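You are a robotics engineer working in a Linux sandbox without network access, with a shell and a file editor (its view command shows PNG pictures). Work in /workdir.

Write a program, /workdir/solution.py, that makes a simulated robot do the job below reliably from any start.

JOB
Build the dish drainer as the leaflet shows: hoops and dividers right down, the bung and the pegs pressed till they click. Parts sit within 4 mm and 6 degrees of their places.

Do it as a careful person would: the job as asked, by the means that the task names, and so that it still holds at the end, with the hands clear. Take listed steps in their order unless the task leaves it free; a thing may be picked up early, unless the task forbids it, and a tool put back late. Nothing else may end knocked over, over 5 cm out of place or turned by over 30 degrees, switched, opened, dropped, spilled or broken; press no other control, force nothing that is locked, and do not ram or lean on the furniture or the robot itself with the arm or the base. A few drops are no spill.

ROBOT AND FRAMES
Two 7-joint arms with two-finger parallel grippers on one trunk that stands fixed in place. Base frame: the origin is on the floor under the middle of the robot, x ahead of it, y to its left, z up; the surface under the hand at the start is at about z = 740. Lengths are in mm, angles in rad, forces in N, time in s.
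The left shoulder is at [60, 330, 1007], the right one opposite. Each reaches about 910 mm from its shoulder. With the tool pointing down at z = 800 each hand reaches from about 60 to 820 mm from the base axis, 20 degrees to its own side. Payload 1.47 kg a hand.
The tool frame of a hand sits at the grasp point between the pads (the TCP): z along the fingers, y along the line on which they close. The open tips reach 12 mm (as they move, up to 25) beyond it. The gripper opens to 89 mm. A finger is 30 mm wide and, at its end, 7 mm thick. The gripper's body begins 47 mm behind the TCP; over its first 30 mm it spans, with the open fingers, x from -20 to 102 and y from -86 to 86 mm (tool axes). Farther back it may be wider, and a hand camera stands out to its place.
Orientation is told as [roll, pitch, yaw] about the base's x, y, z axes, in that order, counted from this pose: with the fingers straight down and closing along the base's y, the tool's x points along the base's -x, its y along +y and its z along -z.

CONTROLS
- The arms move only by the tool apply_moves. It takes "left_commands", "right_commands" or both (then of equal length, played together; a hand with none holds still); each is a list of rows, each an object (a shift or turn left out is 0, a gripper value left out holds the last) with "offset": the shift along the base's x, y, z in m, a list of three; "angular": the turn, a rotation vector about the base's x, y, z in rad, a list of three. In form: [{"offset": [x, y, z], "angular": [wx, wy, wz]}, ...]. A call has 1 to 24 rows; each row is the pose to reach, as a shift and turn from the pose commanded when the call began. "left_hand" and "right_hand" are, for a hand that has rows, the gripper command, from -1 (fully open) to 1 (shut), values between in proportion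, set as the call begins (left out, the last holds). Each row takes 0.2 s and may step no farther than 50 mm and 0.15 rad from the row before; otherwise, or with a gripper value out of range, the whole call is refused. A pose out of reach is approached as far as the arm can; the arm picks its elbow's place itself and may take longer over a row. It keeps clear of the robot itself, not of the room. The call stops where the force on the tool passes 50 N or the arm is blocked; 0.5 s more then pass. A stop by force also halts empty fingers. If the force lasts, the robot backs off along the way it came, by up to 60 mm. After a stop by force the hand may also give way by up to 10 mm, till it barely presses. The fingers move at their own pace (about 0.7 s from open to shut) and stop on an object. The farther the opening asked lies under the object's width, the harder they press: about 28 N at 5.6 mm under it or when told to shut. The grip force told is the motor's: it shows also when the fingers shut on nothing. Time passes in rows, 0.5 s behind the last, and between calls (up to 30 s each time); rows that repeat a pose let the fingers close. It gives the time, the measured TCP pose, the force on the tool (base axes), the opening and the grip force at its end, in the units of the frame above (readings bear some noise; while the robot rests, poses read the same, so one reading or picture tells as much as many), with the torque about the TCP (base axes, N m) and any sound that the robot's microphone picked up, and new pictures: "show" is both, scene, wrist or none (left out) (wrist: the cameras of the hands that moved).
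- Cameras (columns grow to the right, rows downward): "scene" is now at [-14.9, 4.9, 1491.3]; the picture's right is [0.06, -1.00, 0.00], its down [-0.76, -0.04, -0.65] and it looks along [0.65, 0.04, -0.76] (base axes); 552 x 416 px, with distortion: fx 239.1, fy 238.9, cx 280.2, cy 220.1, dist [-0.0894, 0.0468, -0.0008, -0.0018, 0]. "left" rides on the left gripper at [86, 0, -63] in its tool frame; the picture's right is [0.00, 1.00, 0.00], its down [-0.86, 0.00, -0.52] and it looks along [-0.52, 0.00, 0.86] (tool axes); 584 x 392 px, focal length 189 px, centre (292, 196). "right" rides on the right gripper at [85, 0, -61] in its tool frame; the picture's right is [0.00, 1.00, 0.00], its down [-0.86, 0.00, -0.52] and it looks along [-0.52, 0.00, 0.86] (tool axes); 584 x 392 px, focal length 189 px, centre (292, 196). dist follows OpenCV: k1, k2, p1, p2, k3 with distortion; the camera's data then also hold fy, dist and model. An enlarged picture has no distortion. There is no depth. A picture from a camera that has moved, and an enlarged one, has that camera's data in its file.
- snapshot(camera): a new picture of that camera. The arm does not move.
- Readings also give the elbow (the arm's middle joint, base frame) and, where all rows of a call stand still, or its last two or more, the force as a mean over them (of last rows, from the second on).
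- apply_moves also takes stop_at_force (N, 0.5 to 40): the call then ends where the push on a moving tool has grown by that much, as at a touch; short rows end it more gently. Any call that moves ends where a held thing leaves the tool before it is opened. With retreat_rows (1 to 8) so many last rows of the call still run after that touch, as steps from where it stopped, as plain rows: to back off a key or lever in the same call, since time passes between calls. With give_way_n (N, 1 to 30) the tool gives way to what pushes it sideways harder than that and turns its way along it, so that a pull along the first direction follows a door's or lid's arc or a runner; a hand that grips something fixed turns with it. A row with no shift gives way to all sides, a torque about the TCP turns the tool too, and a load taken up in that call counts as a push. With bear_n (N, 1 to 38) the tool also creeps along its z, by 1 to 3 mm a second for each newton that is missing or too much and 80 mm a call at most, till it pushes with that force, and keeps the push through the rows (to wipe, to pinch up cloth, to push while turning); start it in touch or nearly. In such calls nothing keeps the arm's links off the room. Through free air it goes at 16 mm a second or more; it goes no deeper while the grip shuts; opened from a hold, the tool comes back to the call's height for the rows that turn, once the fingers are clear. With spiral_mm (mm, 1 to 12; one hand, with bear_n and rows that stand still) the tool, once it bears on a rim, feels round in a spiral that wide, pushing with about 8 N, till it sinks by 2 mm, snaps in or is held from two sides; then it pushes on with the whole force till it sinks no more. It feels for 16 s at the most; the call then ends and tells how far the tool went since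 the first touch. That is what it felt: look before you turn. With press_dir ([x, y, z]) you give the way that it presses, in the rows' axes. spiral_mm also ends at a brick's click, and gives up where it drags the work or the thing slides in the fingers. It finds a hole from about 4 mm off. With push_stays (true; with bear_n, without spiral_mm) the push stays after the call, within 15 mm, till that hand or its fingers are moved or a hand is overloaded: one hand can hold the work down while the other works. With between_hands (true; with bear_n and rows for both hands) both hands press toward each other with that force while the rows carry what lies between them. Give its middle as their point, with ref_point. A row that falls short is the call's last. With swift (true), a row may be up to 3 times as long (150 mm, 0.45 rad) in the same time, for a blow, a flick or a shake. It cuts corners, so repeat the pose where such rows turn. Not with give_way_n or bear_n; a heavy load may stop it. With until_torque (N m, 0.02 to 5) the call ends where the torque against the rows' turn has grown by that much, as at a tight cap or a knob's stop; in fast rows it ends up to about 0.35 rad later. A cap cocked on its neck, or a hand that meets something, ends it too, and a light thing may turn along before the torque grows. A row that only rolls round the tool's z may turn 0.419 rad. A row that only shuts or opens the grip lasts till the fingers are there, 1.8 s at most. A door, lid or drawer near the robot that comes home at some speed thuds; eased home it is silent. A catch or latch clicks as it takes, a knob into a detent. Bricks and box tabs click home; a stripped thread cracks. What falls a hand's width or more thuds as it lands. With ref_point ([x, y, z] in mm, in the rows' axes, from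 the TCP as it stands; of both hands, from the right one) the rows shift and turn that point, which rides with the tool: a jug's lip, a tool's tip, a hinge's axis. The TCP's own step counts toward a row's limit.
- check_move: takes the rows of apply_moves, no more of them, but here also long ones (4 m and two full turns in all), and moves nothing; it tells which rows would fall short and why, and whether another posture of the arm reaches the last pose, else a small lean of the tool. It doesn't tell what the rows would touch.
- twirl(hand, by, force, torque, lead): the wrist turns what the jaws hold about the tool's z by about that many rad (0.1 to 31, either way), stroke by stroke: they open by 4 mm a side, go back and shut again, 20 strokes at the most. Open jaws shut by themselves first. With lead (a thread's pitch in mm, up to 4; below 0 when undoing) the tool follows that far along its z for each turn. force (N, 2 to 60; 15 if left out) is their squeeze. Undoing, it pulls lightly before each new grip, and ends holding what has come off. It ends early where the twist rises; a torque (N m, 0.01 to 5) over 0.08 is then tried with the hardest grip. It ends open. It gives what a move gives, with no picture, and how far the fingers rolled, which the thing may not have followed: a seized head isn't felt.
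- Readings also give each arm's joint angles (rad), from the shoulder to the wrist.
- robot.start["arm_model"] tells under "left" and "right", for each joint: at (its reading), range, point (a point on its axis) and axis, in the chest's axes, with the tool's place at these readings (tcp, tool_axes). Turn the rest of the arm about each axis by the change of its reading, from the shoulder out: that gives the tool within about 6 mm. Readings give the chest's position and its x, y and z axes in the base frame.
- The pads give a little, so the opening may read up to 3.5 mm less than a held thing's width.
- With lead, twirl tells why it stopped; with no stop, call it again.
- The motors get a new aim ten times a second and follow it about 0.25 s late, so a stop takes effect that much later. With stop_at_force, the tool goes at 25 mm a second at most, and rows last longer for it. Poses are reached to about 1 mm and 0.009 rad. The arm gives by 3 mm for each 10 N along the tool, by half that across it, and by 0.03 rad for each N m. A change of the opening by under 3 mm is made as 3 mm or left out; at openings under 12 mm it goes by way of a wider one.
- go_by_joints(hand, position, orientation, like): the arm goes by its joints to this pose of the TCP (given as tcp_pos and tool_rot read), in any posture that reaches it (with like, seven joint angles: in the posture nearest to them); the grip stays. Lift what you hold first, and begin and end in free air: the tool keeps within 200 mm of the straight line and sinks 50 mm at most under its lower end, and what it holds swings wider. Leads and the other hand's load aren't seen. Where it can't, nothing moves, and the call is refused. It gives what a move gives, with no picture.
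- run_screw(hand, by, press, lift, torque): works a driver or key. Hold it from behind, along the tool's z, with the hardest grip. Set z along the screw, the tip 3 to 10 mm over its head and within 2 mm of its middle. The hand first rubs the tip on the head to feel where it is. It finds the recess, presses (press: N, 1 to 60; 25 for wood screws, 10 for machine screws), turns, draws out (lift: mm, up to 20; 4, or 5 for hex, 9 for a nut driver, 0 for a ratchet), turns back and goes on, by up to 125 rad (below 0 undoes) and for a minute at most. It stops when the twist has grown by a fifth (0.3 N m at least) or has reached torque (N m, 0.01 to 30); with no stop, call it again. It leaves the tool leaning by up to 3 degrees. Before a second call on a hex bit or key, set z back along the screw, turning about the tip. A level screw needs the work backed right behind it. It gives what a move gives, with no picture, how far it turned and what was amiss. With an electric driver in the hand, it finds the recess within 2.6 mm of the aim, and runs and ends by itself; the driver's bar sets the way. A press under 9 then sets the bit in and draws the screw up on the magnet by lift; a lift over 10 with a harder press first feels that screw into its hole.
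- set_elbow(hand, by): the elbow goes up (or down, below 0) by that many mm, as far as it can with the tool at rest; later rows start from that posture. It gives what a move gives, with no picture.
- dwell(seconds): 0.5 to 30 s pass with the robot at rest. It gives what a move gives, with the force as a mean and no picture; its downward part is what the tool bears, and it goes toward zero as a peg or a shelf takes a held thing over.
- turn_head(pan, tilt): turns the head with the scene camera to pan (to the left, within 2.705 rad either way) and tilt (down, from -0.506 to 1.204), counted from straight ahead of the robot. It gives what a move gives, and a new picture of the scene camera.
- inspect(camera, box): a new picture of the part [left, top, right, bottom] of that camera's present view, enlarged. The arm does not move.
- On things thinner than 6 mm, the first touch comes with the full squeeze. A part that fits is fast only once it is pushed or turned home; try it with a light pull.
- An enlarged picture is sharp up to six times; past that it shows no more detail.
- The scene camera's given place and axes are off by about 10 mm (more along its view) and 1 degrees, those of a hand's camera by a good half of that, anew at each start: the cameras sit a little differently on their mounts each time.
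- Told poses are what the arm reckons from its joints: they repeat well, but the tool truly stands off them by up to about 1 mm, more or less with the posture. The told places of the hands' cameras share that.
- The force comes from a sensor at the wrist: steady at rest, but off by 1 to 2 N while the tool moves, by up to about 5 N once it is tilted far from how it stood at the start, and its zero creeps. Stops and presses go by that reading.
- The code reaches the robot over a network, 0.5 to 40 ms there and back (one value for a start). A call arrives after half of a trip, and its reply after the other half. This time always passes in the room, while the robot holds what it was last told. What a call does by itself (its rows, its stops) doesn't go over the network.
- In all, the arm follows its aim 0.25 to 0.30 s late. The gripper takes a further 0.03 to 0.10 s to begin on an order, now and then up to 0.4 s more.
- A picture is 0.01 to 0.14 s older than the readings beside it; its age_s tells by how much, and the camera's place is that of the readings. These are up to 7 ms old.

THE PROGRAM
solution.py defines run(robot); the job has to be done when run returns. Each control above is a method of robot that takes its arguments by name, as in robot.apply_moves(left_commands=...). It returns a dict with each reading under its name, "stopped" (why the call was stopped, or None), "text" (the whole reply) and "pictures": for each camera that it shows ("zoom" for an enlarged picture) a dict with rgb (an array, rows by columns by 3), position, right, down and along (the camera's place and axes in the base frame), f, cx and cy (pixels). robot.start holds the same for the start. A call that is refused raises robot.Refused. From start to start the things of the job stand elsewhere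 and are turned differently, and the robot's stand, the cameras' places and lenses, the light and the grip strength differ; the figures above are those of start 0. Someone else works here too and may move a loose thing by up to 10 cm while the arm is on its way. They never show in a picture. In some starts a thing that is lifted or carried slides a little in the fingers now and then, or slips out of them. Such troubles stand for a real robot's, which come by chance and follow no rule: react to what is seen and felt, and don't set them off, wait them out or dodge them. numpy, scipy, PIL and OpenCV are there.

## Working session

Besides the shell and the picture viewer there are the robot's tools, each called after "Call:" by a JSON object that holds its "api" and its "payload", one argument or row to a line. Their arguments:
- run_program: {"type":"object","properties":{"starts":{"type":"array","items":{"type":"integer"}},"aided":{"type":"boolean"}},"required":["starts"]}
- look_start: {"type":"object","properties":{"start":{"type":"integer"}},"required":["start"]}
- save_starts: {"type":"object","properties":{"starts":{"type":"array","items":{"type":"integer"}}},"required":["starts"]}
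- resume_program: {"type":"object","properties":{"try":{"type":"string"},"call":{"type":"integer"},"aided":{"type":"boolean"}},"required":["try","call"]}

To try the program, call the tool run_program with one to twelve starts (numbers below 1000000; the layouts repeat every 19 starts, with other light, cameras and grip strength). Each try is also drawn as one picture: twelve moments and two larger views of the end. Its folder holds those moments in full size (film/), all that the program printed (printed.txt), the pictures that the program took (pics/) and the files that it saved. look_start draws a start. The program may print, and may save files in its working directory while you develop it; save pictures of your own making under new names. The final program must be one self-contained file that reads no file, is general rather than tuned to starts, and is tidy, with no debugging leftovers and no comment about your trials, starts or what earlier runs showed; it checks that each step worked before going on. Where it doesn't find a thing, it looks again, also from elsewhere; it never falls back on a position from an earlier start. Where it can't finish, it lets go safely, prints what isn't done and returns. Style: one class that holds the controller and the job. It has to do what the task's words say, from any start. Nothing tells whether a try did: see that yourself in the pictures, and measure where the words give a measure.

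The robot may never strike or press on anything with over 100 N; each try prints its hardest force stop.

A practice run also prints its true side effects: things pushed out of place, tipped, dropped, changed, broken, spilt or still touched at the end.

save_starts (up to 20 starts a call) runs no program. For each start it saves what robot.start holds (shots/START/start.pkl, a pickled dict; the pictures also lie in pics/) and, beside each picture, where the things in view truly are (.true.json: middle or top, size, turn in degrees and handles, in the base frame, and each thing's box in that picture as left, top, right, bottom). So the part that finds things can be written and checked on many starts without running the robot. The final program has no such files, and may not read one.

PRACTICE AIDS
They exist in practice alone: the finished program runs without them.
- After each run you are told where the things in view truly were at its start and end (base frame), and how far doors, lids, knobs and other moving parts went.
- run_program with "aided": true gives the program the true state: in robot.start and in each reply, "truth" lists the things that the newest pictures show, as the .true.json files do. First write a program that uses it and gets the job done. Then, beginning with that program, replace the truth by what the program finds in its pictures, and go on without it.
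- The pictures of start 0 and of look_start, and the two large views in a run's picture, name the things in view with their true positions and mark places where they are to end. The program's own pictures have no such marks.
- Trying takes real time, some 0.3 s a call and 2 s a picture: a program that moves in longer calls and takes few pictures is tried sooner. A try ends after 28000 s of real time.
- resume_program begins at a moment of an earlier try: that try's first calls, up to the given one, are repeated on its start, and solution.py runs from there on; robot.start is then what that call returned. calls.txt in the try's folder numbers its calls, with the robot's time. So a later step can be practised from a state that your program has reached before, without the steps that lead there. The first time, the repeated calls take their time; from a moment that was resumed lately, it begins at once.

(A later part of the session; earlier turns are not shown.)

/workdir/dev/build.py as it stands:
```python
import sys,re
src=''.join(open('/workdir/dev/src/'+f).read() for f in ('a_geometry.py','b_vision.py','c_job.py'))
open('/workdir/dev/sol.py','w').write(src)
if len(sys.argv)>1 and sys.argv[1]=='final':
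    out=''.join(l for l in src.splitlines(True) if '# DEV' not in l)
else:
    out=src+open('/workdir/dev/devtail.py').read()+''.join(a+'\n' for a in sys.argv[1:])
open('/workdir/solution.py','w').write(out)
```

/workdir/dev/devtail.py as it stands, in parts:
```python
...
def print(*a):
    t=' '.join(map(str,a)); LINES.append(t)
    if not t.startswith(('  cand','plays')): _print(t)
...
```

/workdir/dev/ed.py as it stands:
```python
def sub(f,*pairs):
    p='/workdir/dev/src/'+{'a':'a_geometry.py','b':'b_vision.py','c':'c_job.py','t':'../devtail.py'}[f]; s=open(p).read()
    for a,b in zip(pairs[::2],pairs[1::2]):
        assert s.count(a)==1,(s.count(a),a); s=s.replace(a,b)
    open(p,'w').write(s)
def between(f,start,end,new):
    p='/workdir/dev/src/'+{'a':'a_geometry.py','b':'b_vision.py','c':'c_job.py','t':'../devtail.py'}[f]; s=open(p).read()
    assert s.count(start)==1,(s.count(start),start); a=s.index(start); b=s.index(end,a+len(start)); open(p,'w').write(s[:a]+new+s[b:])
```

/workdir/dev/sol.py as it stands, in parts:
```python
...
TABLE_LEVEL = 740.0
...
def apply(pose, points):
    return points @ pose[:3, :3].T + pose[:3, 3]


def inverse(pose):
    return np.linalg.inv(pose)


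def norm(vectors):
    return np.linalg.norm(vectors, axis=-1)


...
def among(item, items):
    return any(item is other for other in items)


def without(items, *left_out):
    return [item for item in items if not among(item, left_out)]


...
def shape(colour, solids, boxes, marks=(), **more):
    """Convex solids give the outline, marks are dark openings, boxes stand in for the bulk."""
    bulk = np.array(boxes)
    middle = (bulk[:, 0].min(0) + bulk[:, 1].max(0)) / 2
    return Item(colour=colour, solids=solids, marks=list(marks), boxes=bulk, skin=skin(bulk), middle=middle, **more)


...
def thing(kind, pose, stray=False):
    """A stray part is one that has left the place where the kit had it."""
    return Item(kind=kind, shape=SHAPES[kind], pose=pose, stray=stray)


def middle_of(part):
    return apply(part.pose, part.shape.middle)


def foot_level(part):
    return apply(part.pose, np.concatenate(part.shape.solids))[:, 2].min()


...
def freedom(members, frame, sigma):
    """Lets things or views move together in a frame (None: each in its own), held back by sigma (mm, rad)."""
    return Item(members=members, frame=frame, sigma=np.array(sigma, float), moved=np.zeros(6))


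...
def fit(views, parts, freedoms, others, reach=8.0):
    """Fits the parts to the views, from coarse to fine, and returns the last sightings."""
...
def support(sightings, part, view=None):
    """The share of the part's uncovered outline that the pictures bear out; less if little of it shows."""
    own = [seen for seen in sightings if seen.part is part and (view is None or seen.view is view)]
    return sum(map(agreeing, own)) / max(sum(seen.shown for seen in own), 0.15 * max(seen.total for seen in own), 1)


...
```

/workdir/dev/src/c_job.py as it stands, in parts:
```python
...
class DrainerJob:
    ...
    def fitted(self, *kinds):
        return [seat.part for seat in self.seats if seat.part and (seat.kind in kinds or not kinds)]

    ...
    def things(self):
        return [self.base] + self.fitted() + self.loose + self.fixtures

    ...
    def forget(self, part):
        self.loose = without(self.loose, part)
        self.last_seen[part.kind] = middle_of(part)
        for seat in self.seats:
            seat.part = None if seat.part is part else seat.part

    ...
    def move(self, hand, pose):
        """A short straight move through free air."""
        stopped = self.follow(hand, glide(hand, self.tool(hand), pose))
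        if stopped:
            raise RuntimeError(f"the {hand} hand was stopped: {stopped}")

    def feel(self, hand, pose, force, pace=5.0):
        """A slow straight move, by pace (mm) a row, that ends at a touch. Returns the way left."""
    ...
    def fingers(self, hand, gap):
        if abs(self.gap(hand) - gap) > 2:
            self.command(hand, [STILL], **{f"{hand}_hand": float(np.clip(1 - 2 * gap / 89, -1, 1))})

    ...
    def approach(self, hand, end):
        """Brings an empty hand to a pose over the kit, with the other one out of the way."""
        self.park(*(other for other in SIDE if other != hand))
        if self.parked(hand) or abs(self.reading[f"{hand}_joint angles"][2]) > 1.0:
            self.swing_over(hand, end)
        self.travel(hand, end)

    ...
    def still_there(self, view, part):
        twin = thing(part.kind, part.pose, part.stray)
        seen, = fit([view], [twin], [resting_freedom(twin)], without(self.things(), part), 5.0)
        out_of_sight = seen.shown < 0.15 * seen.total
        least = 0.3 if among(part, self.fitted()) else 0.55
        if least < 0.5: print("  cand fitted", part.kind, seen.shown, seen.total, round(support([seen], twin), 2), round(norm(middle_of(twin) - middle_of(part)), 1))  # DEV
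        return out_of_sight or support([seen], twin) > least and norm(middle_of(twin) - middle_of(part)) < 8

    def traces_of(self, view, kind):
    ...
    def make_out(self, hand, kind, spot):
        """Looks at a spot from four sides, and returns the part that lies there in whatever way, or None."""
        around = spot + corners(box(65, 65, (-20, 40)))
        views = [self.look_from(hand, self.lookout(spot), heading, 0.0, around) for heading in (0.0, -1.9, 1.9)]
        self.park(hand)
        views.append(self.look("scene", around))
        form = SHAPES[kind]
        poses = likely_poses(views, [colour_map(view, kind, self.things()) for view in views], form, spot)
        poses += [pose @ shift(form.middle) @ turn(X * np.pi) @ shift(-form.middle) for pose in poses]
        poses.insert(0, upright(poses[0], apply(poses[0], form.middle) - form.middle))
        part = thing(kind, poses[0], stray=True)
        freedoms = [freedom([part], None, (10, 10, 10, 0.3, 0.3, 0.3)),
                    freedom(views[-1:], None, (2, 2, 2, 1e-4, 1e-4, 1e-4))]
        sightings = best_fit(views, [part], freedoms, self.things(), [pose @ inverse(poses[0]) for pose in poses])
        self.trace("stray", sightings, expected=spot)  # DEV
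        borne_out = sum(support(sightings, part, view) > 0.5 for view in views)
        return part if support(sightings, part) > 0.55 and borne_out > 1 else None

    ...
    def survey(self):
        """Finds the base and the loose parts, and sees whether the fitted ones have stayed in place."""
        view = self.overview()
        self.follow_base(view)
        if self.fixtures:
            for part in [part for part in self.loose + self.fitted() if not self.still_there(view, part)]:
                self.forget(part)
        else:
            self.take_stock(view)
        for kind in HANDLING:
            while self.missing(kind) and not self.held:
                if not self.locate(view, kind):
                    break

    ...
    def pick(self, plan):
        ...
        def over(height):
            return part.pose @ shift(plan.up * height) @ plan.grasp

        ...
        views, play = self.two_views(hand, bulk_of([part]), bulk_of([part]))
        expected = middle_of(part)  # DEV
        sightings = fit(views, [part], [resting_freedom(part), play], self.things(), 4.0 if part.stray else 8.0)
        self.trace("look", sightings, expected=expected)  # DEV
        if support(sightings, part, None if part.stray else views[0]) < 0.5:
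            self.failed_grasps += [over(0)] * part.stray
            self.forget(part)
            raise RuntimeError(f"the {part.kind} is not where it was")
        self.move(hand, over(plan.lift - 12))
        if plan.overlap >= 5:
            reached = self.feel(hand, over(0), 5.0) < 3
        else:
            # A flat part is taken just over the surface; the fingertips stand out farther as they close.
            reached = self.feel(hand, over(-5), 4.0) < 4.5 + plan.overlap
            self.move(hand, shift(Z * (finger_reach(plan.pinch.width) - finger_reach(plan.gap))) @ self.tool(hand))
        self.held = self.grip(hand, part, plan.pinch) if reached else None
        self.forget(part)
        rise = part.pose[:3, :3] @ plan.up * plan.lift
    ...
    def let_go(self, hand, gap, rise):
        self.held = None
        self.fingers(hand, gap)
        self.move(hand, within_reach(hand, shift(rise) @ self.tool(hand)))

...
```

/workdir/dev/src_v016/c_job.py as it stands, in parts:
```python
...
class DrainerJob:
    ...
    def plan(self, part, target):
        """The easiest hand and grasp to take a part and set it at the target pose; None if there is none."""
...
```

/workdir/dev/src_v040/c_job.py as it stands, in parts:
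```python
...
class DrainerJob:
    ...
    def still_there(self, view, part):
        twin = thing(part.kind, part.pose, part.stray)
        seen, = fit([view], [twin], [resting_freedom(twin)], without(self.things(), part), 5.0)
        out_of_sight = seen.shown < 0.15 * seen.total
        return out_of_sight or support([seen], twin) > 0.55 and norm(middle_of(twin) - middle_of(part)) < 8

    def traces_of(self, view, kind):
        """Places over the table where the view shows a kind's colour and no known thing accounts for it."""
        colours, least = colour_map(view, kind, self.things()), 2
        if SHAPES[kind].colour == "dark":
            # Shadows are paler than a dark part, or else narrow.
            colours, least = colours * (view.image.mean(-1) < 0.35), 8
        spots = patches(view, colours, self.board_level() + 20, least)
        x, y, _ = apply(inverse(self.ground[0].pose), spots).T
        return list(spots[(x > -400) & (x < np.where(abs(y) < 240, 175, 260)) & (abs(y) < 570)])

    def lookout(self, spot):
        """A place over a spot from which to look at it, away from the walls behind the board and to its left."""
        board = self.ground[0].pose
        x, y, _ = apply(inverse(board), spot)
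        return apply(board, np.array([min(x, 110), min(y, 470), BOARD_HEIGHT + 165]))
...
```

```bash
cd /workdir/dev; python3 - <<'E'
from ed import sub
sub('c','''        least = 0.3 if among(part, self.fitted()) else 0.55
        if least < 0.5: print("  cand fitted", part.kind, seen.shown, seen.total, round(support([seen], twin), 2), round(norm(middle_of(twin) - middle_of(part)), 1))  # DEV
        return out_of_sight or support([seen], twin) > least and norm(middle_of(twin) - middle_of(part)) < 8
''','''        return out_of_sight or support([seen], twin) > 0.55 and norm(middle_of(twin) - middle_of(part)) < 8

    def still_seated(self, view, part):
        twin = thing(part.kind, part.pose)
        play = freedom([twin], twin.pose, (1, 1, 1, 0.01, 0.01, 0.01))
        seen, = fit([view], [twin], [play], without(self.things(), part), 3.0)
        print("  cand fitted", part.kind, seen.shown, seen.total, round(support([seen], twin), 2))  # DEV
        return seen.shown < 0.15 * seen.total or support([seen], twin) > 0.35

    def sunk(self, part):
        """Whether a part's pose can't be true, since it reaches too deep into the base or the table."""
        x, y, z = apply(inverse(self.base.pose) @ part.pose, np.concatenate(part.shape.solids)).T
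        seat_depth = min(seat.local[2, 3] for seat in self.seats if seat.kind == part.kind)
        in_base = (abs(x) < 142) & (abs(y) < 102) & (z < min(seat_depth, 0) - 6)
        return in_base.any() or foot_level(part) < TABLE_LEVEL - 6
''')
sub('c','''            for part in [part for part in self.loose + self.fitted() if not self.still_there(view, part)]:
                self.forget(part)
''','''            gone = [part for part in self.loose if not self.still_there(view, part)]
            for part in gone + [part for part in self.fitted() if not self.still_seated(view, part)]:
                self.forget(part)
''')
sub('c','''return part if support(sightings, part) > 0.55 and borne_out > 1 else None''','''return part if support(sightings, part) > 0.55 and borne_out > 1 and not self.sunk(part) else None''')
sub('c','''        self.move(hand, over(plan.lift - 12))
''','''        self.feel(hand, over(plan.lift - 12), 10.0)
''')
E
grep -n "stray" ../runs/0[23]*/trace.txt | grep -o "foot [0-9.]*" | awk '{print int($2)}' | sort -n | uniq -c | awk '{printf "%s:%s ",$2,$1}'; echo; grep " stray " ../runs/0[23]*/trace.txt | awk '{for(i=1;i<=NF;i++) if($i=="foot" && $(i+1)<737) print}' | cut -c1-220
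```

```text
705:1 719:1 721:1 722:1 724:1 725:1 728:1 729:1 730:1 731:1 732:2 734:1 735:3 736:2 737:3 738:6 739:14 740:13 741:2 742:1 743:1 744:3 745:2 746:3 748:2 749:3 750:26 751:63 752:14 753:4 754:1 756:1 757:1 758:1 761:1 762:2 768:3 772:2 773:7 774:12 775:3 776:1 777:4 780:2 782:1 787:1 788:3 789:2 790:2 793:2 794:1 797:2 800:1 802:1 811:1 814:1 819:1 820:1 826:1 831:1 837:2 843:1 851:1 866:1 869:1 873:1 876:2 877:1 880:1 926:1 934:1 
../runs/022_start47/trace.txt:483 t658 stray l:div 13/90 l:div 0/69 l:div 8/88 s:div 38/94 at [497.5 233.9 778.7] d [-3.6 -3.   5.9] up [  3.  21. -98.] foot 729.1 TRUE [497. 233. 777.] tilt 84
../runs/022_start47/trace.txt:501 t698 stray l:div 0/0 l:div 0/0 l:div 0/0 s:div 0/0 at [847.8 127.7 761. ] d [ 11.  -19.2 -11.8] up [-15. -85. -51.] foot 725.2 TRUE [632. -52. 826.] tilt 0
../runs/022_start47/trace.txt:710 t1057 stray l:div 10/92 l:div 4/55 l:div 9/84 s:div 37/86 at [502.1 241.  777.5] d [1.1 4.3 4.6] up [ -7. -28.  96.] foot 724.7 TRUE [497. 233. 777.] tilt 84
../runs/022_start47/trace.txt:728 t1096 stray l:div 0/0 l:div 0/0 l:div 0/0 s:div 0/0 at [894.9 119.2 770.5] d [ 58.  -27.6  -2.4] up [ 28. -21. -94.] foot 721.2 TRUE [632. -52. 826.] tilt 0
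../runs/022_start47/trace.txt:803 t1223 stray l:div 0/0 l:div 0/0 l:div 0/0 s:div 0/0 at [824.8 103.3 757.4] d [-12.3 -43.4 -15.5] up [-57. -59.  57.] foot 722.1 TRUE [632. -52. 826.] tilt 0
../runs/022_start47/trace.txt:879 t1358 stray l:div 0/0 l:div 0/0 l:div 0/0 s:div 0/0 at [814.9 186.4 753. ] d [-22.2  38.9 -20. ] up [11. 53. 84.] foot 705.8 TRUE [632. -52. 826.] tilt 0
../runs/023_start51/trace.txt:55 t88 stray r:bun 10/36 r:bun 0/0 r:bun 0/0 s:bun 0/0 at [ 772.9 -210.5  751.6] d [ 29.5  84.7 -20.3] up [-14. -85.  51.] foot 736.2 TRUE [ 615. -234.  767.] tilt 0
../runs/023_start51/trace.txt:386 t737 stray r:bun 13/66 r:bun 13/64 r:bun 0/0 s:bun 11/66 at [ 405.5 -253.2  746.4] d [ 33.5 -25.8 -25.4] up [   2. -100.   -0.] foot 731.5 TRUE [ 615. -234.  767.] tilt 0
../runs/023_start51/trace.txt:399 t761 stray r:bun 3/36 r:bun 0/0 r:bun 6/22 s:bun 16/28 at [ 480.6 -308.   751. ] d [  6.3  48.9 -20.8] up [ -9. -64. -76.] foot 735.7 TRUE [ 615. -234.  767.] tilt 0
../runs/023_start51/trace.txt:493 t946 stray r:bun 14/47 r:bun 0/0 r:bun 0/0 s:bun 3/4 at [ 778.3 -210.5  751.7] d [ 34.6  83.1 -20.1] up [ 61. -72.  33.] foot 736.0 TRUE [ 615. -234.  767.] tilt 0
../runs/023_start51/trace.txt:532 t1021 stray r:bun 12/65 r:bun 12/65 r:bun 0/0 s:bun 11/66 at [ 405.2 -261.2  747.4] d [ 33.2 -32.5 -24.5] up [   2. -100.    1.] foot 732.4 TRUE [ 615. -234.  767.] tilt 0
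../runs/023_start51/trace.txt:639 t1228 stray r:bun 12/43 r:bun 0/0 r:bun 0/0 s:bun 5/8 at [ 777.1 -206.   745.8] d [ 33.2  87.6 -26.1] up [-50.  72. -47.] foot 732.6 TRUE [ 615. -234.  767.] tilt 0
../runs/023_start51/trace.txt:970 t1740 stray r:cad 12/27 r:cad 0/0 r:cad 0/0 s:cad 0/0 at [826.4 -65.3 785.9] d [ 73.9 -29.1  13.7] up [  5. -21. -98.] foot 734.4 TRUE [ 239. -409. 1049.] tilt 1
../runs/023_start51/trace.txt:1061 t1911 stray l:cad 62/110 l:cad 4/80 l:cad 36/79 s:cad 1/28 at [797.  156.7 768.7] d [-4.5 58.2 -3.4] up [100.  -1.  -3.] foot 735.2 TRUE [ 239. -409. 1049.] tilt 1
../runs/023_start51/trace.txt:1096 t1970 stray r:cad 0/0 r:cad 2/37 r:cad 36/84 s:cad 33/79 at [ 126.2 -225.2  763.1] d [-120.6   76.2   -9. ] up [ 98.  -1. -18.] foot 719.4 TRUE [ 239. -409. 1049.] tilt 1
../runs/023_start51/trace.txt:1189 t2148 stray l:cad 12/124 l:cad 0/44 l:cad 6/61 s:cad 2/11 at [767.  150.2 771. ] d [-33.7  47.6  -1.1] up [-21.  98.   5.] foot 730.1 TRUE [ 239. -409. 1049.] tilt 1
../runs/027_start56/trace.txt:108 t195 stray l:bun 21/102 l:bun 12/65 l:bun 12/95 s:bun 3/59 at [769.6 690.7 742.9] d [ -7.8  72.8 -28.7] up [-100.   -1.   -7.] foot 728.0
../runs/032_start75/trace.txt:44 t83 stray l:bun 1/22 l:bun 8/14 l:bun 0/0 s:bun 13/14 at [808.4 237.2 752. ] d [ 28.7 102.3 -21.5] up [51. -3. 86.] foot 735.0
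```

```bash
cd /workdir/dev; python3 - <<'E'
from ed import sub
sub('c','''        self.fingers(hand, plan.gap)
        self.approach(hand, over(plan.lift))
''','''        # A grasp counts as failed till the part is up, so that a mishap isn't repeated.
        self.failed_grasps.append(over(0))
        self.fingers(hand, plan.gap)
        self.approach(hand, over(plan.lift))
''')
sub('c','''            self.failed_grasps += [over(0)] * part.stray
''','')
sub('c','''            self.failed_grasps.append(over(0))
            self.let_go(hand, plan.gap, rise)
            raise RuntimeError(f"the fingers can't take the {part.kind} this way")
''','''            self.let_go(hand, plan.gap, rise)
            raise RuntimeError(f"the fingers can't take the {part.kind} this way")
        self.failed_grasps.pop()
''')
E
python3 build.py; python3 scan.py 041 | grep -v "start97" | head -50 | cut -c1-150 | grep -v "stopped in row"
```

```text
041_start100 Fmax 24.4 clicks [14, 11, 14, 23, 24]
     172 look cad [(28, 229), (36, 217)]
     Setback: the caddy is not where it was.
041_start101 Fmax 26.1 clicks [26, 16, 24, 10, 18]
041_start93 Fmax 24.5 clicks [22, 14, 22, 24, 23]
041_start94 Fmax 23.4 clicks [20, 15, 23, 19, 23]
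     258 re-aim div
     267 re-aim div
041_start95 Fmax 26.7 clicks [27, 18, 19, 13, 24]
     Setback: the hoop slipped.
     160 handover hoop
     272 re-aim cad
     436 check peg [ 0.2 -0.1  0.6] [-1.  -2.9 -0. ]
041_start96 Fmax 29.0 clicks [29, 24, 23, 22, 18]
     195 check cad [-0.4 -3.9  4.5] [-6.9 -0.1  0.4]
     Setback: the caddy doesn't sit in its place.
     190 check cad [-1.2  4.   1.1] [1.2 0.2 0.1]
     Setback: no hand could take a caddy as it lay.
     384 laydown caddy
     388 look cad [(93, 136), (56, 83)]
     394 laydown caddy
     404 laydown caddy
     408 look cad [(76, 121), (55, 79)]
     414 laydown caddy
     424 laydown caddy
     428 look cad [(96, 138), (49, 80)]
     434 laydown caddy
     444 laydown caddy
     448 look cad [(77, 121), (56, 80)]
     454 laydown caddy
     464 laydown caddy
     468 look cad [(63, 121), (54, 79)]
     474 laydown caddy
     484 laydown caddy
     488 look cad [(74, 121), (49, 79)]
     494 laydown caddy
     504 laydown caddy
     508 look cad [(69, 120), (53, 79)]
```

```bash
cd /workdir/dev; python3 build.py final; cd ..; python3 -m pyflakes solution.py 2>&1 | head; awk 'length>120{print FILENAME": "FNR": "length}' solution.py; grep -n "DEV\|trace(\|print(" solution.py; wc -l solution.py; python3 - <<'E'
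import ast,re
s=open('/workdir/solution.py').read()
t=ast.parse(s)
names=[n.name for n in ast.walk(t) if isinstance(n,(ast.FunctionDef,ast.ClassDef))]+[x.id for n in t.body if isinstance(n,ast.Assign) for x in n.targets if isinstance(x,ast.Name)]
print([n for n in names if len(re.findall(r'\b'+n+r'\b',s))<2])
E
grep -n "#" solution.py | grep -v "# ---"
```

```text
python3.13: No module named pyflakes
1903:                print(f"While withdrawing: {trouble}.")
1911:                    print("The drainer is built.")
1914:                print(f"Setback: {trouble}.")
1918:        print("Not done:", ", ".join(seat.kind for seat in self.seats if not seat.part) or "the final check")
1922 solution.py
['run', '__init__']
416:        # The edge of an opening counts only where it can't be mistaken for the outline.
436:        # A step with a further one behind it is only a rim, and the caddy's wall may be lighter than a shadow.
491:            # Blur makes a whole outline look a little too wide or too narrow; that share is left out.
548:        # It is darker than any shadow, which can't be said of the caddy's walls.
589:            # Seen edge on, a shape would fit anywhere on its colour; the more it covers, the better.
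686:# Where a part can be taken when it lies anyhow.
696:# What points up when a part rests on a table, the most useful way first.
1189:        # Among several of a kind, the edges of two can pass for a third, so those that fit best are taken first.
1250:            # Shadows are paler than a dark part, or else narrow.
1314:            # Should the bung not show, the search for it begins behind the caddy.
1530:        # A grasp counts as failed till the part is up, so that a mishap isn't repeated.
1543:            # A flat part is taken just over the surface; the fingertips stand out farther as they close.
```

```bash
cd /workdir; cp -r dev/src dev/src_v042; cp solution.py dev/final_v042.py
```

```text
(no output)
```

Call:
{"api": "run_program", "payload": {
  "starts": [99,102,103,104,105,106,107,108,109,110,111,116]
}}

```text
start 99: the program ran to its end; ended at 463 s after 351 calls; force stops 0; side effects: none; picture: runs/042_start99/film.png
truly, at the start (base frame, mm): drainer base middle [577.0, 16.0, 769.0], turned -91.0 degrees; plate hoop middle [659.0, 220.0, 802.0], turned -91.0 degrees; plate hoop middle [659.0, 263.0, 802.0], turned -91.0 degrees; plate hoop middle [660.0, 306.0, 802.0], turned -91.0 degrees; plate hoop middle [660.0, 349.0, 802.0], turned -91.0 degrees; plate hoop middle [661.0, 392.0, 802.0], turned -91.0 degrees; flatware caddy middle [714.0, -330.0, 792.0], turned 95.0 degrees; caddy divider middle [504.0, 247.0, 800.0], turned -91.0 degrees; caddy divider middle [505.0, 327.0, 800.0], turned -91.0 degrees; glass peg middle [485.0, -183.0, 803.0], turned -91.0 degrees; glass peg middle [484.0, -241.0, 803.0], turned -91.0 degrees; glass peg middle [484.0, -299.0, 803.0], turned -91.0 degrees; glass peg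 middle [483.0, -357.0, 803.0], turned -91.0 degrees; drain bung middle [584.0, -394.0, 767.0], turned 77.0 degrees; beige kit board middle [587.0, 16.0, 758.0], turned -91.0 degrees
truly, at the end (base frame, mm): drainer base middle [577.0, 16.0, 769.0], turned -91.0 degrees; plate hoop middle [619.0, -2.0, 808.0], turned -91.0 degrees; plate hoop middle [619.0, 32.0, 808.0], turned -91.0 degrees; plate hoop middle [619.0, 66.0, 808.0], turned -91.0 degrees; plate hoop middle [619.0, 100.0, 808.0], turned -91.0 degrees; plate hoop middle [620.0, 134.0, 808.0], turned -90.0 degrees; flatware caddy middle [618.0, -85.0, 814.0], turned 89.0 degrees; caddy divider middle [635.0, -86.0, 826.0], turned -91.0 degrees; caddy divider middle [600.0, -84.0, 826.0], turned -91.0 degrees; glass peg middle [508.0, 135.0, 825.0], turned -60.0 degrees; glass peg middle [507.0, 71.0, 826.0], turned -61.0 degrees; glass peg middle [507.0, 7.0, 826.0], turned -66.0 degrees; glass peg middle [506.0, -57.0, 826.0], turned -63.0 degrees; drain bung middle [506.0, -105.0, 779.0], turned 89.0 degrees
The drainer is built.

start 102: the program ran to its end; ended at 489 s after 358 calls; force stops 0; side effects: none; picture: runs/042_start102/film.png
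truly, at the start (base frame, mm): drainer base middle [673.0, -10.0, 769.0], turned -92.0 degrees; plate hoop middle [760.0, 192.0, 802.0], turned -92.0 degrees; plate hoop middle [762.0, 235.0, 802.0], turned -92.0 degrees; plate hoop middle [764.0, 278.0, 802.0], turned -92.0 degrees; plate hoop middle [765.0, 321.0, 802.0], turned -92.0 degrees; plate hoop middle [767.0, 364.0, 802.0], turned -92.0 degrees; flatware caddy middle [676.0, -274.0, 792.0], turned 97.0 degrees; caddy divider middle [606.0, 223.0, 800.0], turned -92.0 degrees; caddy divider middle [609.0, 303.0, 800.0], turned -92.0 degrees; glass peg middle [575.0, -206.0, 803.0], turned -92.0 degrees; glass peg middle [573.0, -264.0, 803.0], turned -92.0 degrees; glass peg middle [571.0, -322.0, 803.0], turned -92.0 degrees; glass peg middle [568.0, -380.0, 803.0], turned -92.0 degrees; drain bung middle [741.0, -345.0, 767.0], turned -79.0 degrees
truly, at the end (base frame, mm): drainer base middle [673.0, -10.0, 769.0], turned -92.0 degrees; plate hoop middle [713.0, -29.0, 808.0], turned -92.0 degrees; plate hoop middle [715.0, 5.0, 808.0], turned -92.0 degrees; plate hoop middle [716.0, 39.0, 808.0], turned -92.0 degrees; plate hoop middle [717.0, 73.0, 808.0], turned -92.0 degrees; plate hoop middle [719.0, 107.0, 808.0], turned -92.0 degrees; flatware caddy middle [711.0, -112.0, 814.0], turned 88.0 degrees; caddy divider middle [727.0, -112.0, 826.0], turned -92.0 degrees; caddy divider middle [693.0, -110.0, 826.0], turned -92.0 degrees; glass peg middle [607.0, 111.0, 826.0], turned -111.0 degrees; glass peg middle [605.0, 47.0, 826.0], turned -64.0 degrees; glass peg middle [602.0, -17.0, 826.0], turned -65.0 degrees; glass peg middle [600.0, -81.0, 826.0], turned -66.0 degrees; drain bung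 middle [598.0, -129.0, 779.0], turned -88.0 degrees
The drainer is built.

start 103: the program ran to its end; ended at 492 s after 355 calls; force stops 0; side effects: none; picture: runs/042_start103/film.png
truly, at the start (base frame, mm): drainer base middle [631.0, -46.0, 769.0], turned 93.0 degrees; plate hoop middle [671.0, 176.0, 802.0], turned -91.0 degrees; plate hoop middle [672.0, 219.0, 802.0], turned -91.0 degrees; plate hoop middle [673.0, 262.0, 802.0], turned -91.0 degrees; plate hoop middle [673.0, 305.0, 802.0], turned -91.0 degrees; plate hoop middle [674.0, 348.0, 802.0], turned -91.0 degrees; flatware caddy middle [636.0, -474.0, 788.0], turned 36.0 degrees; caddy divider middle [517.0, 204.0, 800.0], turned -91.0 degrees; caddy divider middle [518.0, 284.0, 800.0], turned -91.0 degrees; glass peg middle [494.0, -226.0, 803.0], turned -91.0 degrees; glass peg middle [494.0, -284.0, 803.0], turned -91.0 degrees; glass peg middle [493.0, -342.0, 803.0], turned -91.0 degrees; glass peg middle [492.0, -400.0, 803.0], turned -91.0 degrees; drain bung middle [614.0, -337.0, 767.0], turned 70.0 degrees; beige kit board middle [598.0, -27.0, 758.0], turned -91.0 degrees
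truly, at the end (base frame, mm): drainer base middle [632.0, -46.0, 769.0], turned 93.0 degrees; plate hoop middle [596.0, -166.0, 808.0], turned -86.0 degrees; plate hoop middle [594.0, -132.0, 808.0], turned -87.0 degrees; plate hoop middle [592.0, -98.0, 808.0], turned -87.0 degrees; plate hoop middle [590.0, -64.0, 808.0], turned -87.0 degrees; plate hoop middle [588.0, -30.0, 808.0], turned -87.0 degrees; flatware caddy middle [584.0, 51.0, 814.0], turned 93.0 degrees; caddy divider middle [602.0, 52.0, 826.0], turned -87.0 degrees; caddy divider middle [566.0, 51.0, 826.0], turned -87.0 degrees; glass peg middle [697.0, 32.0, 826.0], turned -57.0 degrees; glass peg middle [701.0, -32.0, 826.0], turned -130.0 degrees; glass peg middle [705.0, -96.0, 826.0], turned -73.0 degrees; glass peg middle [708.0, -159.0, 826.0], turned -73.0 degrees; drain bung middle [695.0, 80.0, 779.0], turned 108.0 degrees
The drainer is built.

start 104: the program ran to its end; ended at 473 s after 355 calls; force stops 0; side effects: none; picture: runs/042_start104/film.png
truly, at the start (base frame, mm): drainer base middle [575.0, 49.0, 769.0], turned -91.0 degrees; plate hoop middle [658.0, 252.0, 802.0], turned -91.0 degrees; plate hoop middle [659.0, 295.0, 802.0], turned -91.0 degrees; plate hoop middle [660.0, 338.0, 802.0], turned -91.0 degrees; plate hoop middle [660.0, 381.0, 802.0], turned -91.0 degrees; plate hoop middle [661.0, 424.0, 802.0], turned -91.0 degrees; flatware caddy middle [582.0, -215.0, 792.0], turned -40.0 degrees; caddy divider middle [504.0, 280.0, 800.0], turned -91.0 degrees; caddy divider middle [505.0, 360.0, 800.0], turned -91.0 degrees; glass peg middle [481.0, -150.0, 803.0], turned -91.0 degrees; glass peg middle [480.0, -208.0, 803.0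], turned -91.0 degrees; glass peg middle [479.0, -266.0, 803.0], turned -91.0 degrees; glass peg middle [478.0, -324.0, 803.0], turned -91.0 degrees; drain bung middle [623.0, -343.0, 767.0], turned -39.0 degrees; beige kit board middle [585.0, 49.0, 758.0], turned -91.0 degrees
truly, at the end (base frame, mm): drainer base middle [575.0, 49.0, 769.0], turned -91.0 degrees; plate hoop middle [616.0, 30.0, 808.0], turned -91.0 degrees; plate hoop middle [617.0, 64.0, 808.0], turned -91.0 degrees; plate hoop middle [617.0, 98.0, 808.0], turned -91.0 degrees; plate hoop middle [618.0, 133.0, 808.0], turned -91.0 degrees; plate hoop middle [618.0, 166.0, 808.0], turned -91.0 degrees; flatware caddy middle [614.0, -53.0, 814.0], turned -91.0 degrees; caddy divider middle [631.0, -53.0, 826.0], turned -91.0 degrees; caddy divider middle [596.0, -52.0, 826.0], turned -91.0 degrees; glass peg middle [507.0, 168.0, 826.0], turned -64.0 degrees; glass peg middle [506.0, 104.0, 826.0], turned -75.0 degrees; glass peg middle [505.0, 40.0, 826.0], turned -64.0 degrees; glass peg middle [503.0, -24.0, 826.0], turned -64.0 degrees; drain bung middle [503.0, -72.0, 779.0], turned -3.0 degrees
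The drainer is built.

start 105: the program ran to its end; ended at 455 s after 354 calls; force stops 0; side effects: none; picture: runs/042_start105/film.png
truly, at the start (base frame, mm): drainer base middle [588.0, 105.0, 769.0], turned -90.0 degrees; plate hoop middle [668.0, 310.0, 802.0], turned -90.0 degrees; plate hoop middle [668.0, 353.0, 802.0], turned -90.0 degrees; plate hoop middle [667.0, 396.0, 802.0], turned -90.0 degrees; plate hoop middle [667.0, 439.0, 802.0], turned -90.0 degrees; plate hoop middle [667.0, 482.0, 802.0], turned -90.0 degrees; flatware caddy middle [705.0, -145.0, 792.0], turned 104.0 degrees; caddy divider middle [513.0, 335.0, 800.0], turned -90.0 degrees; caddy divider middle [512.0, 415.0, 800.0], turned -90.0 degrees; glass peg middle [499.0, -95.0, 803.0], turned -90.0 degrees; glass peg middle [499.0, -153.0, 803.0], turned -90.0 degrees; glass peg middle [500.0, -211.0, 803.0], turned -90.0 degrees; glass peg middle [500.0, -269.0, 803.0], turned -90.0 degrees; drain bung middle [659.0, -289.0, 767.0], turned -177.0 degrees; beige kit board middle [598.0, 105.0, 758.0], turned -90.0 degrees
truly, at the end (base frame, mm): drainer base middle [588.0, 105.0, 769.0], turned -90.0 degrees; plate hoop middle [630.0, 87.0, 808.0], turned -90.0 degrees; plate hoop middle [630.0, 122.0, 808.0], turned -90.0 degrees; plate hoop middle [630.0, 156.0, 808.0], turned -90.0 degrees; plate hoop middle [630.0, 189.0, 808.0], turned -90.0 degrees; plate hoop middle [629.0, 224.0, 808.0], turned -90.0 degrees; flatware caddy middle [632.0, 4.0, 814.0], turned 90.0 degrees; caddy divider middle [649.0, 5.0, 826.0], turned -90.0 degrees; caddy divider middle [614.0, 4.0, 826.0], turned -90.0 degrees; glass peg middle [518.0, 223.0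, 826.0], turned -58.0 degrees; glass peg middle [518.0, 159.0, 826.0], turned -74.0 degrees; glass peg middle [518.0, 95.0, 826.0], turned -75.0 degrees; glass peg middle [519.0, 31.0, 826.0], turned -58.0 degrees; drain bung middle [519.0, -17.0, 779.0], turned -117.0 degrees
The drainer is built.

start 106: the program ran to its end; ended at 517 s after 375 calls; force stops 0; side effects: none; picture: runs/042_start106/film.png
truly, at the start (base frame, mm): drainer base middle [650.0, 155.0, 769.0], turned -90.0 degrees; plate hoop middle [730.0, 360.0, 802.0], turned -90.0 degrees; plate hoop middle [730.0, 403.0, 802.0], turned -90.0 degrees; plate hoop middle [730.0, 446.0, 802.0], turned -90.0 degrees; plate hoop middle [730.0, 489.0, 802.0], turned -90.0 degrees; plate hoop middle [730.0, 532.0, 802.0], turned -90.0 degrees; flatware caddy middle [703.0, -93.0, 792.0], turned -43.0 degrees; caddy divider middle [575.0, 385.0, 800.0], turned -90.0 degrees; caddy divider middle [575.0, 465.0, 800.0], turned -90.0 degrees; glass peg middle [560.0, -45.0, 803.0], turned -90.0 degrees; glass peg middle [560.0, -103.0, 803.0], turned -90.0 degrees; glass peg middle [560.0, -161.0, 803.0], turned -90.0 degrees; glass peg middle [560.0, -219.0, 803.0], turned -90.0 degrees; drain bung middle [627.0, -204.0, 767.0], turned 84.0 degrees
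truly, at the end (base frame, mm): drainer base middle [650.0, 155.0, 769.0], turned -90.0 degrees; plate hoop middle [691.0, 138.0, 808.0], turned -90.0 degrees; plate hoop middle [691.0, 172.0, 808.0], turned -90.0 degrees; plate hoop middle [691.0, 205.0, 808.0], turned -90.0 degrees; plate hoop middle [691.0, 240.0, 808.0], turned -90.0 degrees; plate hoop middle [691.0, 274.0, 808.0], turned -90.0 degrees; flatware caddy middle [692.0, 54.0, 814.0], turned -90.0 degrees; caddy divider middle [709.0, 54.0, 826.0], turned -90.0 degrees; caddy divider middle [674.0, 55.0, 826.0], turned -90.0 degrees; glass peg middle [580.0, 273.0, 826.0], turned -61.0 degrees; glass peg middle [580.0, 209.0, 826.0], turned -72.0 degrees; glass peg middle [579.0, 146.0, 826.0], turned -87.0 degrees; glass peg middle [579.0, 81.0, 826.0], turned -62.0 degrees; drain bung middle [580.0, 33.0, 779.0], turned -57.0 degrees
Setback: the caddy is not where it was.
The drainer is built.

start 107: the program ran to its end; ended at 531 s after 382 calls; force stops 0; side effects: none; picture: runs/042_start107/film.png
truly, at the start (base frame, mm): drainer base middle [574.0, -36.0, 769.0], turned 87.0 degrees; plate hoop middle [674.0, 174.0, 802.0], turned -90.0 degrees; plate hoop middle [674.0, 217.0, 802.0], turned -90.0 degrees; plate hoop middle [673.0, 260.0, 802.0], turned -90.0 degrees; plate hoop middle [673.0, 303.0, 802.0], turned -90.0 degrees; plate hoop middle [673.0, 346.0, 802.0], turned -90.0 degrees; flatware caddy middle [609.0, -474.0, 789.0], turned -46.0 degrees; caddy divider middle [519.0, 198.0, 800.0], turned -90.0 degrees; caddy divider middle [518.0, 278.0, 800.0], turned -90.0 degrees; glass peg middle [505.0, -232.0, 803.0], turned -90.0 degrees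; glass peg middle [506.0, -290.0, 803.0], turned -90.0 degrees; glass peg middle [506.0, -348.0, 803.0], turned -90.0 degrees; glass peg middle [506.0, -406.0, 803.0], turned -90.0 degrees; drain bung middle [684.0, -312.0, 767.0], turned -43.0 degrees; beige kit board middle [605.0, -31.0, 758.0], turned -90.0 degrees
truly, at the end (base frame, mm): drainer base middle [574.0, -36.0, 769.0], turned 87.0 degrees; plate hoop middle [526.0, -152.0, 808.0], turned -93.0 degrees; plate hoop middle [527.0, -118.0, 808.0], turned -93.0 degrees; plate hoop middle [529.0, -84.0, 808.0], turned -93.0 degrees; plate hoop middle [531.0, -50.0, 808.0], turned -93.0 degrees; plate hoop middle [532.0, -16.0, 808.0], turned -93.0 degrees; flatware caddy middle [537.0, 65.0, 814.0], turned 87.0 degrees; caddy divider middle [554.0, 64.0, 826.0], turned -93.0 degrees; caddy divider middle [520.0, 65.0, 826.0], turned -93.0 degrees; glass peg middle [647.0, 34.0, 826.0], turned -21.0 degrees; glass peg middle [644.0, -30.0, 826.0], turned -77.0 degrees; glass peg middle [641.0, -94.0, 826.0], turned -77.0 degrees; glass peg middle [638.0, -158.0, 826.0], turned -62.0 degrees; drain bung middle [649.0, 82.0, 779.0], turned -43.0 degrees
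Setback: the bung is not where it was.
The drainer is built.

start 108: the program ran to its end; ended at 480 s after 359 calls; force stops 0; side effects: none; picture: runs/042_start108/film.png
truly, at the start (base frame, mm): drainer base middle [594.0, 66.0, 769.0], turned -106.0 degrees; plate hoop middle [661.0, 271.0, 802.0], turned -91.0 degrees; plate hoop middle [662.0, 314.0, 802.0], turned -91.0 degrees; plate hoop middle [663.0, 357.0, 802.0], turned -91.0 degrees; plate hoop middle [664.0, 400.0, 802.0], turned -91.0 degrees; plate hoop middle [665.0, 443.0, 802.0], turned -91.0 degrees; flatware caddy middle [718.0, -233.0, 792.0], turned -72.0 degrees; caddy divider middle [506.0, 300.0, 800.0], turned -91.0 degrees; caddy divider middle [508.0, 380.0, 800.0], turned -91.0 degrees; glass peg middle [482.0, -130.0, 803.0], turned -91.0 degrees; glass peg middle [480.0, -188.0, 803.0], turned -91.0 degrees; glass peg middle [479.0, -246.0, 803.0], turned -91.0 degrees; glass peg middle [478.0, -304.0, 803.0], turned -91.0 degrees; drain bung middle [615.0, -234.0, 767.0], turned 37.0 degrees; beige kit board middle [586.0, 68.0, 758.0], turned -91.0 degrees
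truly, at the end (base frame, mm): drainer base middle [594.0, 66.0, 769.0], turned -106.0 degrees; plate hoop middle [629.0, 37.0, 808.0], turned -106.0 degrees; plate hoop middle [638.0, 70.0, 808.0], turned -106.0 degrees; plate hoop middle [647.0, 103.0, 808.0], turned -106.0 degrees; plate hoop middle [656.0, 135.0, 808.0], turned -106.0 degrees; plate hoop middle [666.0, 168.0, 808.0], turned -106.0 degrees; flatware caddy middle [607.0, -42.0, 814.0], turned -106.0 degrees; caddy divider middle [624.0, -47.0, 826.0], turned -107.0 degrees; caddy divider middle [590.0, -37.0, 826.0], turned -106.0 degrees; glass peg middle [558.0, 199.0, 826.0], turned -52.0 degrees; glass peg middle [541.0, 137.0, 826.0], turned -77.0 degrees; glass peg middle [523.0, 75.0, 826.0], turned -76.0 degrees; glass peg middle [506.0, 13.0, 826.0], turned -65.0 degrees; drain bung middle [493.0, -33.0, 779.0], turned 72.0 degrees
The drainer is built.

start 109: the program ran to its end; ended at 439 s after 343 calls; force stops 0; side effects: none; picture: runs/042_start109/film.png
truly, at the start (base frame, mm): drainer base middle [580.0, -51.0, 769.0], turned -92.0 degrees; plate hoop middle [668.0, 150.0, 802.0], turned -92.0 degrees; plate hoop middle [670.0, 193.0, 802.0], turned -92.0 degrees; plate hoop middle [672.0, 236.0, 802.0], turned -92.0 degrees; plate hoop middle [674.0, 279.0, 802.0], turned -92.0 degrees; plate hoop middle [676.0, 322.0, 802.0], turned -92.0 degrees; flatware caddy middle [716.0, -405.0, 792.0], turned 9.0 degrees; caddy divider middle [515.0, 182.0, 800.0], turned -92.0 degrees; caddy divider middle [518.0, 262.0, 800.0], turned -92.0 degrees; glass peg middle [482.0, -247.0, 803.0], turned -92.0 degrees; glass peg middle [479.0, -305.0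, 803.0], turned -92.0 degrees; glass peg middle [477.0, -363.0, 803.0], turned -92.0 degrees; glass peg middle [475.0, -421.0, 803.0], turned -92.0 degrees; drain bung middle [605.0, -460.0, 767.0], turned -44.0 degrees; beige kit board middle [590.0, -52.0, 758.0], turned -92.0 degrees
truly, at the end (base frame, mm): drainer base middle [580.0, -51.0, 769.0], turned -92.0 degrees; plate hoop middle [621.0, -71.0, 808.0], turned -92.0 degrees; plate hoop middle [622.0, -37.0, 808.0], turned -92.0 degrees; plate hoop middle [624.0, -3.0, 808.0], turned -92.0 degrees; plate hoop middle [625.0, 31.0, 808.0], turned -92.0 degrees; plate hoop middle [626.0, 65.0, 808.0], turned -92.0 degrees; flatware caddy middle [618.0, -153.0, 814.0], turned 88.0 degrees; caddy divider middle [635.0, -153.0, 826.0], turned -92.0 degrees; caddy divider middle [600.0, -152.0, 826.0], turned -92.0 degrees; glass peg middle [515.0, 69.0, 826.0], turned -62.0 degrees; glass peg middle [512.0, 5.0, 827.0], turned -63.0 degrees; glass peg middle [509.0, -59.0, 826.0], turned -65.0 degrees; glass peg middle [506.0, -123.0, 826.0], turned -51.0 degrees; drain bung middle [505.0, -170.0, 779.0], turned -39.0 degrees
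The drainer is built.

start 110: the program ran to its end; ended at 449 s after 343 calls; force stops 0; side effects: none; picture: runs/042_start110/film.png
truly, at the start (base frame, mm): drainer base middle [582.0, 0.0, 769.0], turned -90.0 degrees; plate hoop middle [662.0, 205.0, 802.0], turned -90.0 degrees; plate hoop middle [662.0, 248.0, 802.0], turned -90.0 degrees; plate hoop middle [662.0, 291.0, 802.0], turned -90.0 degrees; plate hoop middle [662.0, 334.0, 802.0], turned -90.0 degrees; plate hoop middle [662.0, 377.0, 802.0], turned -90.0 degrees; flatware caddy middle [741.0, -307.0, 792.0], turned -76.0 degrees; caddy divider middle [507.0, 230.0, 800.0], turned -90.0 degrees; caddy divider middle [507.0, 310.0, 800.0], turned -90.0 degrees; glass peg middle [492.0, -200.0, 803.0], turned -90.0 degrees; glass peg middle [491.0, -258.0, 803.0], turned -90.0 degrees; glass peg middle [491.0, -316.0, 803.0], turned -90.0 degrees; glass peg middle [491.0, -374.0, 803.0], turned -90.0 degrees; drain bung middle [638.0, -317.0, 767.0], turned -170.0 degrees; beige kit board middle [592.0, 0.0, 758.0], turned -90.0 degrees
truly, at the end (base frame, mm): drainer base middle [582.0, 0.0, 769.0], turned -90.0 degrees; plate hoop middle [623.0, -17.0, 808.0], turned -90.0 degrees; plate hoop middle [624.0, 17.0, 808.0], turned -90.0 degrees; plate hoop middle [623.0, 51.0, 808.0], turned -90.0 degrees; plate hoop middle [623.0, 85.0, 808.0], turned -90.0 degrees; plate hoop middle [624.0, 119.0, 808.0], turned -90.0 degrees; flatware caddy middle [623.0, -100.0, 814.0], turned -90.0 degrees; caddy divider middle [640.0, -100.0, 826.0], turned -90.0 degrees; caddy divider middle [605.0, -100.0, 826.0], turned -90.0 degrees; glass peg middle [512.0,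 118.0, 826.0], turned -60.0 degrees; glass peg middle [512.0, 54.0, 826.0], turned -73.0 degrees; glass peg middle [511.0, -10.0, 826.0], turned -65.0 degrees; glass peg middle [512.0, -74.0, 826.0], turned -62.0 degrees; drain bung middle [512.0, -122.0, 779.0], turned -126.0 degrees
The drainer is built.

start 111: the program ran to its end; ended at 499 s after 360 calls; force stops 0; side effects: none; picture: runs/042_start111/film.png
truly, at the start (base frame, mm): drainer base middle [575.0, 45.0, 769.0], turned 178.0 degrees; plate hoop middle [680.0, 260.0, 802.0], turned -90.0 degrees; plate hoop middle [680.0, 303.0, 802.0], turned -90.0 degrees; plate hoop middle [680.0, 346.0, 802.0], turned -90.0 degrees; plate hoop middle [680.0, 389.0, 802.0], turned -90.0 degrees; plate hoop middle [680.0, 432.0, 802.0], turned -90.0 degrees; flatware caddy middle [719.0, -200.0, 792.0], turned 131.0 degrees; caddy divider middle [525.0, 285.0, 800.0], turned -90.0 degrees; caddy divider middle [525.0, 365.0, 800.0], turned -90.0 degrees; glass peg middle [510.0, -145.0, 803.0], turned -90.0 degrees; glass peg middle [510.0, -203.0, 803.0], turned -90.0 degrees; glass peg middle [510.0, -261.0, 803.0], turned -90.0 degrees; glass peg middle [510.0, -319.0, 803.0], turned -90.0 degrees; drain bung middle [591.0, -230.0, 767.0], turned -152.0 degrees; beige kit board middle [610.0, 55.0, 758.0], turned -90.0 degrees
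truly, at the end (base frame, mm): drainer base middle [575.0, 45.0, 769.0], turned 178.0 degrees; plate hoop middle [691.0, -1.0, 808.0], turned 178.0 degrees; plate hoop middle [657.0, 0.0, 808.0], turned 178.0 degrees; plate hoop middle [623.0, 1.0, 808.0], turned 178.0 degrees; plate hoop middle [589.0, 2.0, 808.0], turned 178.0 degrees; plate hoop middle [555.0, 3.0, 808.0], turned 178.0 degrees; flatware caddy middle [474.0, 6.0, 814.0], turned 178.0 degrees; caddy divider middle [473.0, -11.0, 826.0], turned 178.0 degrees; caddy divider middle [474.0, 23.0, 826.0], turned 178.0 degrees; glass peg middle [695.0, 111.0, 826.0], turned -66.0 degrees; glass peg middle [631.0, 113.0, 826.0], turned -46.0 degrees; glass peg middle [568.0, 115.0, 826.0], turned -47.0 degrees; glass peg middle [503.0, 117.0, 826.0], turned -47.0 degrees; drain bung middle [456.0, 120.0, 779.0], turned -84.0 degrees
The drainer is built.

start 116: the program ran to its end; ended at 657 s after 438 calls; force stops 0; side effects: none; picture: runs/042_start116/film.png
truly, at the start (base frame, mm): drainer base middle [624.0, 38.0, 769.0], turned 91.0 degrees; plate hoop middle [676.0, 260.0, 802.0], turned -91.0 degrees; plate hoop middle [677.0, 303.0, 802.0], turned -91.0 degrees; plate hoop middle [678.0, 346.0, 802.0], turned -91.0 degrees; plate hoop middle [679.0, 389.0, 802.0], turned -91.0 degrees; plate hoop middle [680.0, 432.0, 802.0], turned -91.0 degrees; flatware caddy middle [740.0, -246.0, 792.0], turned -119.0 degrees; caddy divider middle [522.0, 288.0, 800.0], turned -91.0 degrees; caddy divider middle [524.0, 368.0, 800.0], turned -91.0 degrees; glass peg middle [498.0, -141.0, 803.0], turned -91.0 degrees; glass peg middle [497.0, -199.0, 803.0], turned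 -91.0 degrees; glass peg middle [495.0, -257.0, 803.0], turned -91.0 degrees; glass peg middle [494.0, -315.0, 803.0], turned -91.0 degrees; drain bung middle [608.0, -333.0, 767.0], turned -137.0 degrees; beige kit board middle [602.0, 56.0, 758.0], turned -91.0 degrees
truly, at the end (base frame, mm): drainer base middle [624.0, 38.0, 769.0], turned 91.0 degrees; plate hoop middle [584.0, -81.0, 808.0], turned -89.0 degrees; plate hoop middle [583.0, -47.0, 808.0], turned -89.0 degrees; plate hoop middle [582.0, -13.0, 808.0], turned -88.0 degrees; plate hoop middle [582.0, 21.0, 808.0], turned -88.0 degrees; plate hoop middle [581.0, 55.0, 808.0], turned -89.0 degrees; flatware caddy middle [579.0, 137.0, 814.0], turned -88.0 degrees; caddy divider middle [562.0, 137.0, 826.0], turned 92.0 degrees; caddy divider middle [596.0, 137.0, 826.0], turned -89.0 degrees; glass peg middle [692.0, 114.0, 826.0], turned -64.0 degrees; glass peg middle [693.0, 50.0, 826.0], turned -75.0 degrees; glass peg middle [695.0, -15.0, 826.0], turned -137.0 degrees; glass peg middle [696.0, -79.0, 826.0], turned -78.0 degrees; drain bung middle [691.0, 162.0, 779.0], turned -154.0 degrees
Setback: the divider slipped.
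Setback: no hand could take a divider as it lay.
The drainer is built.
```

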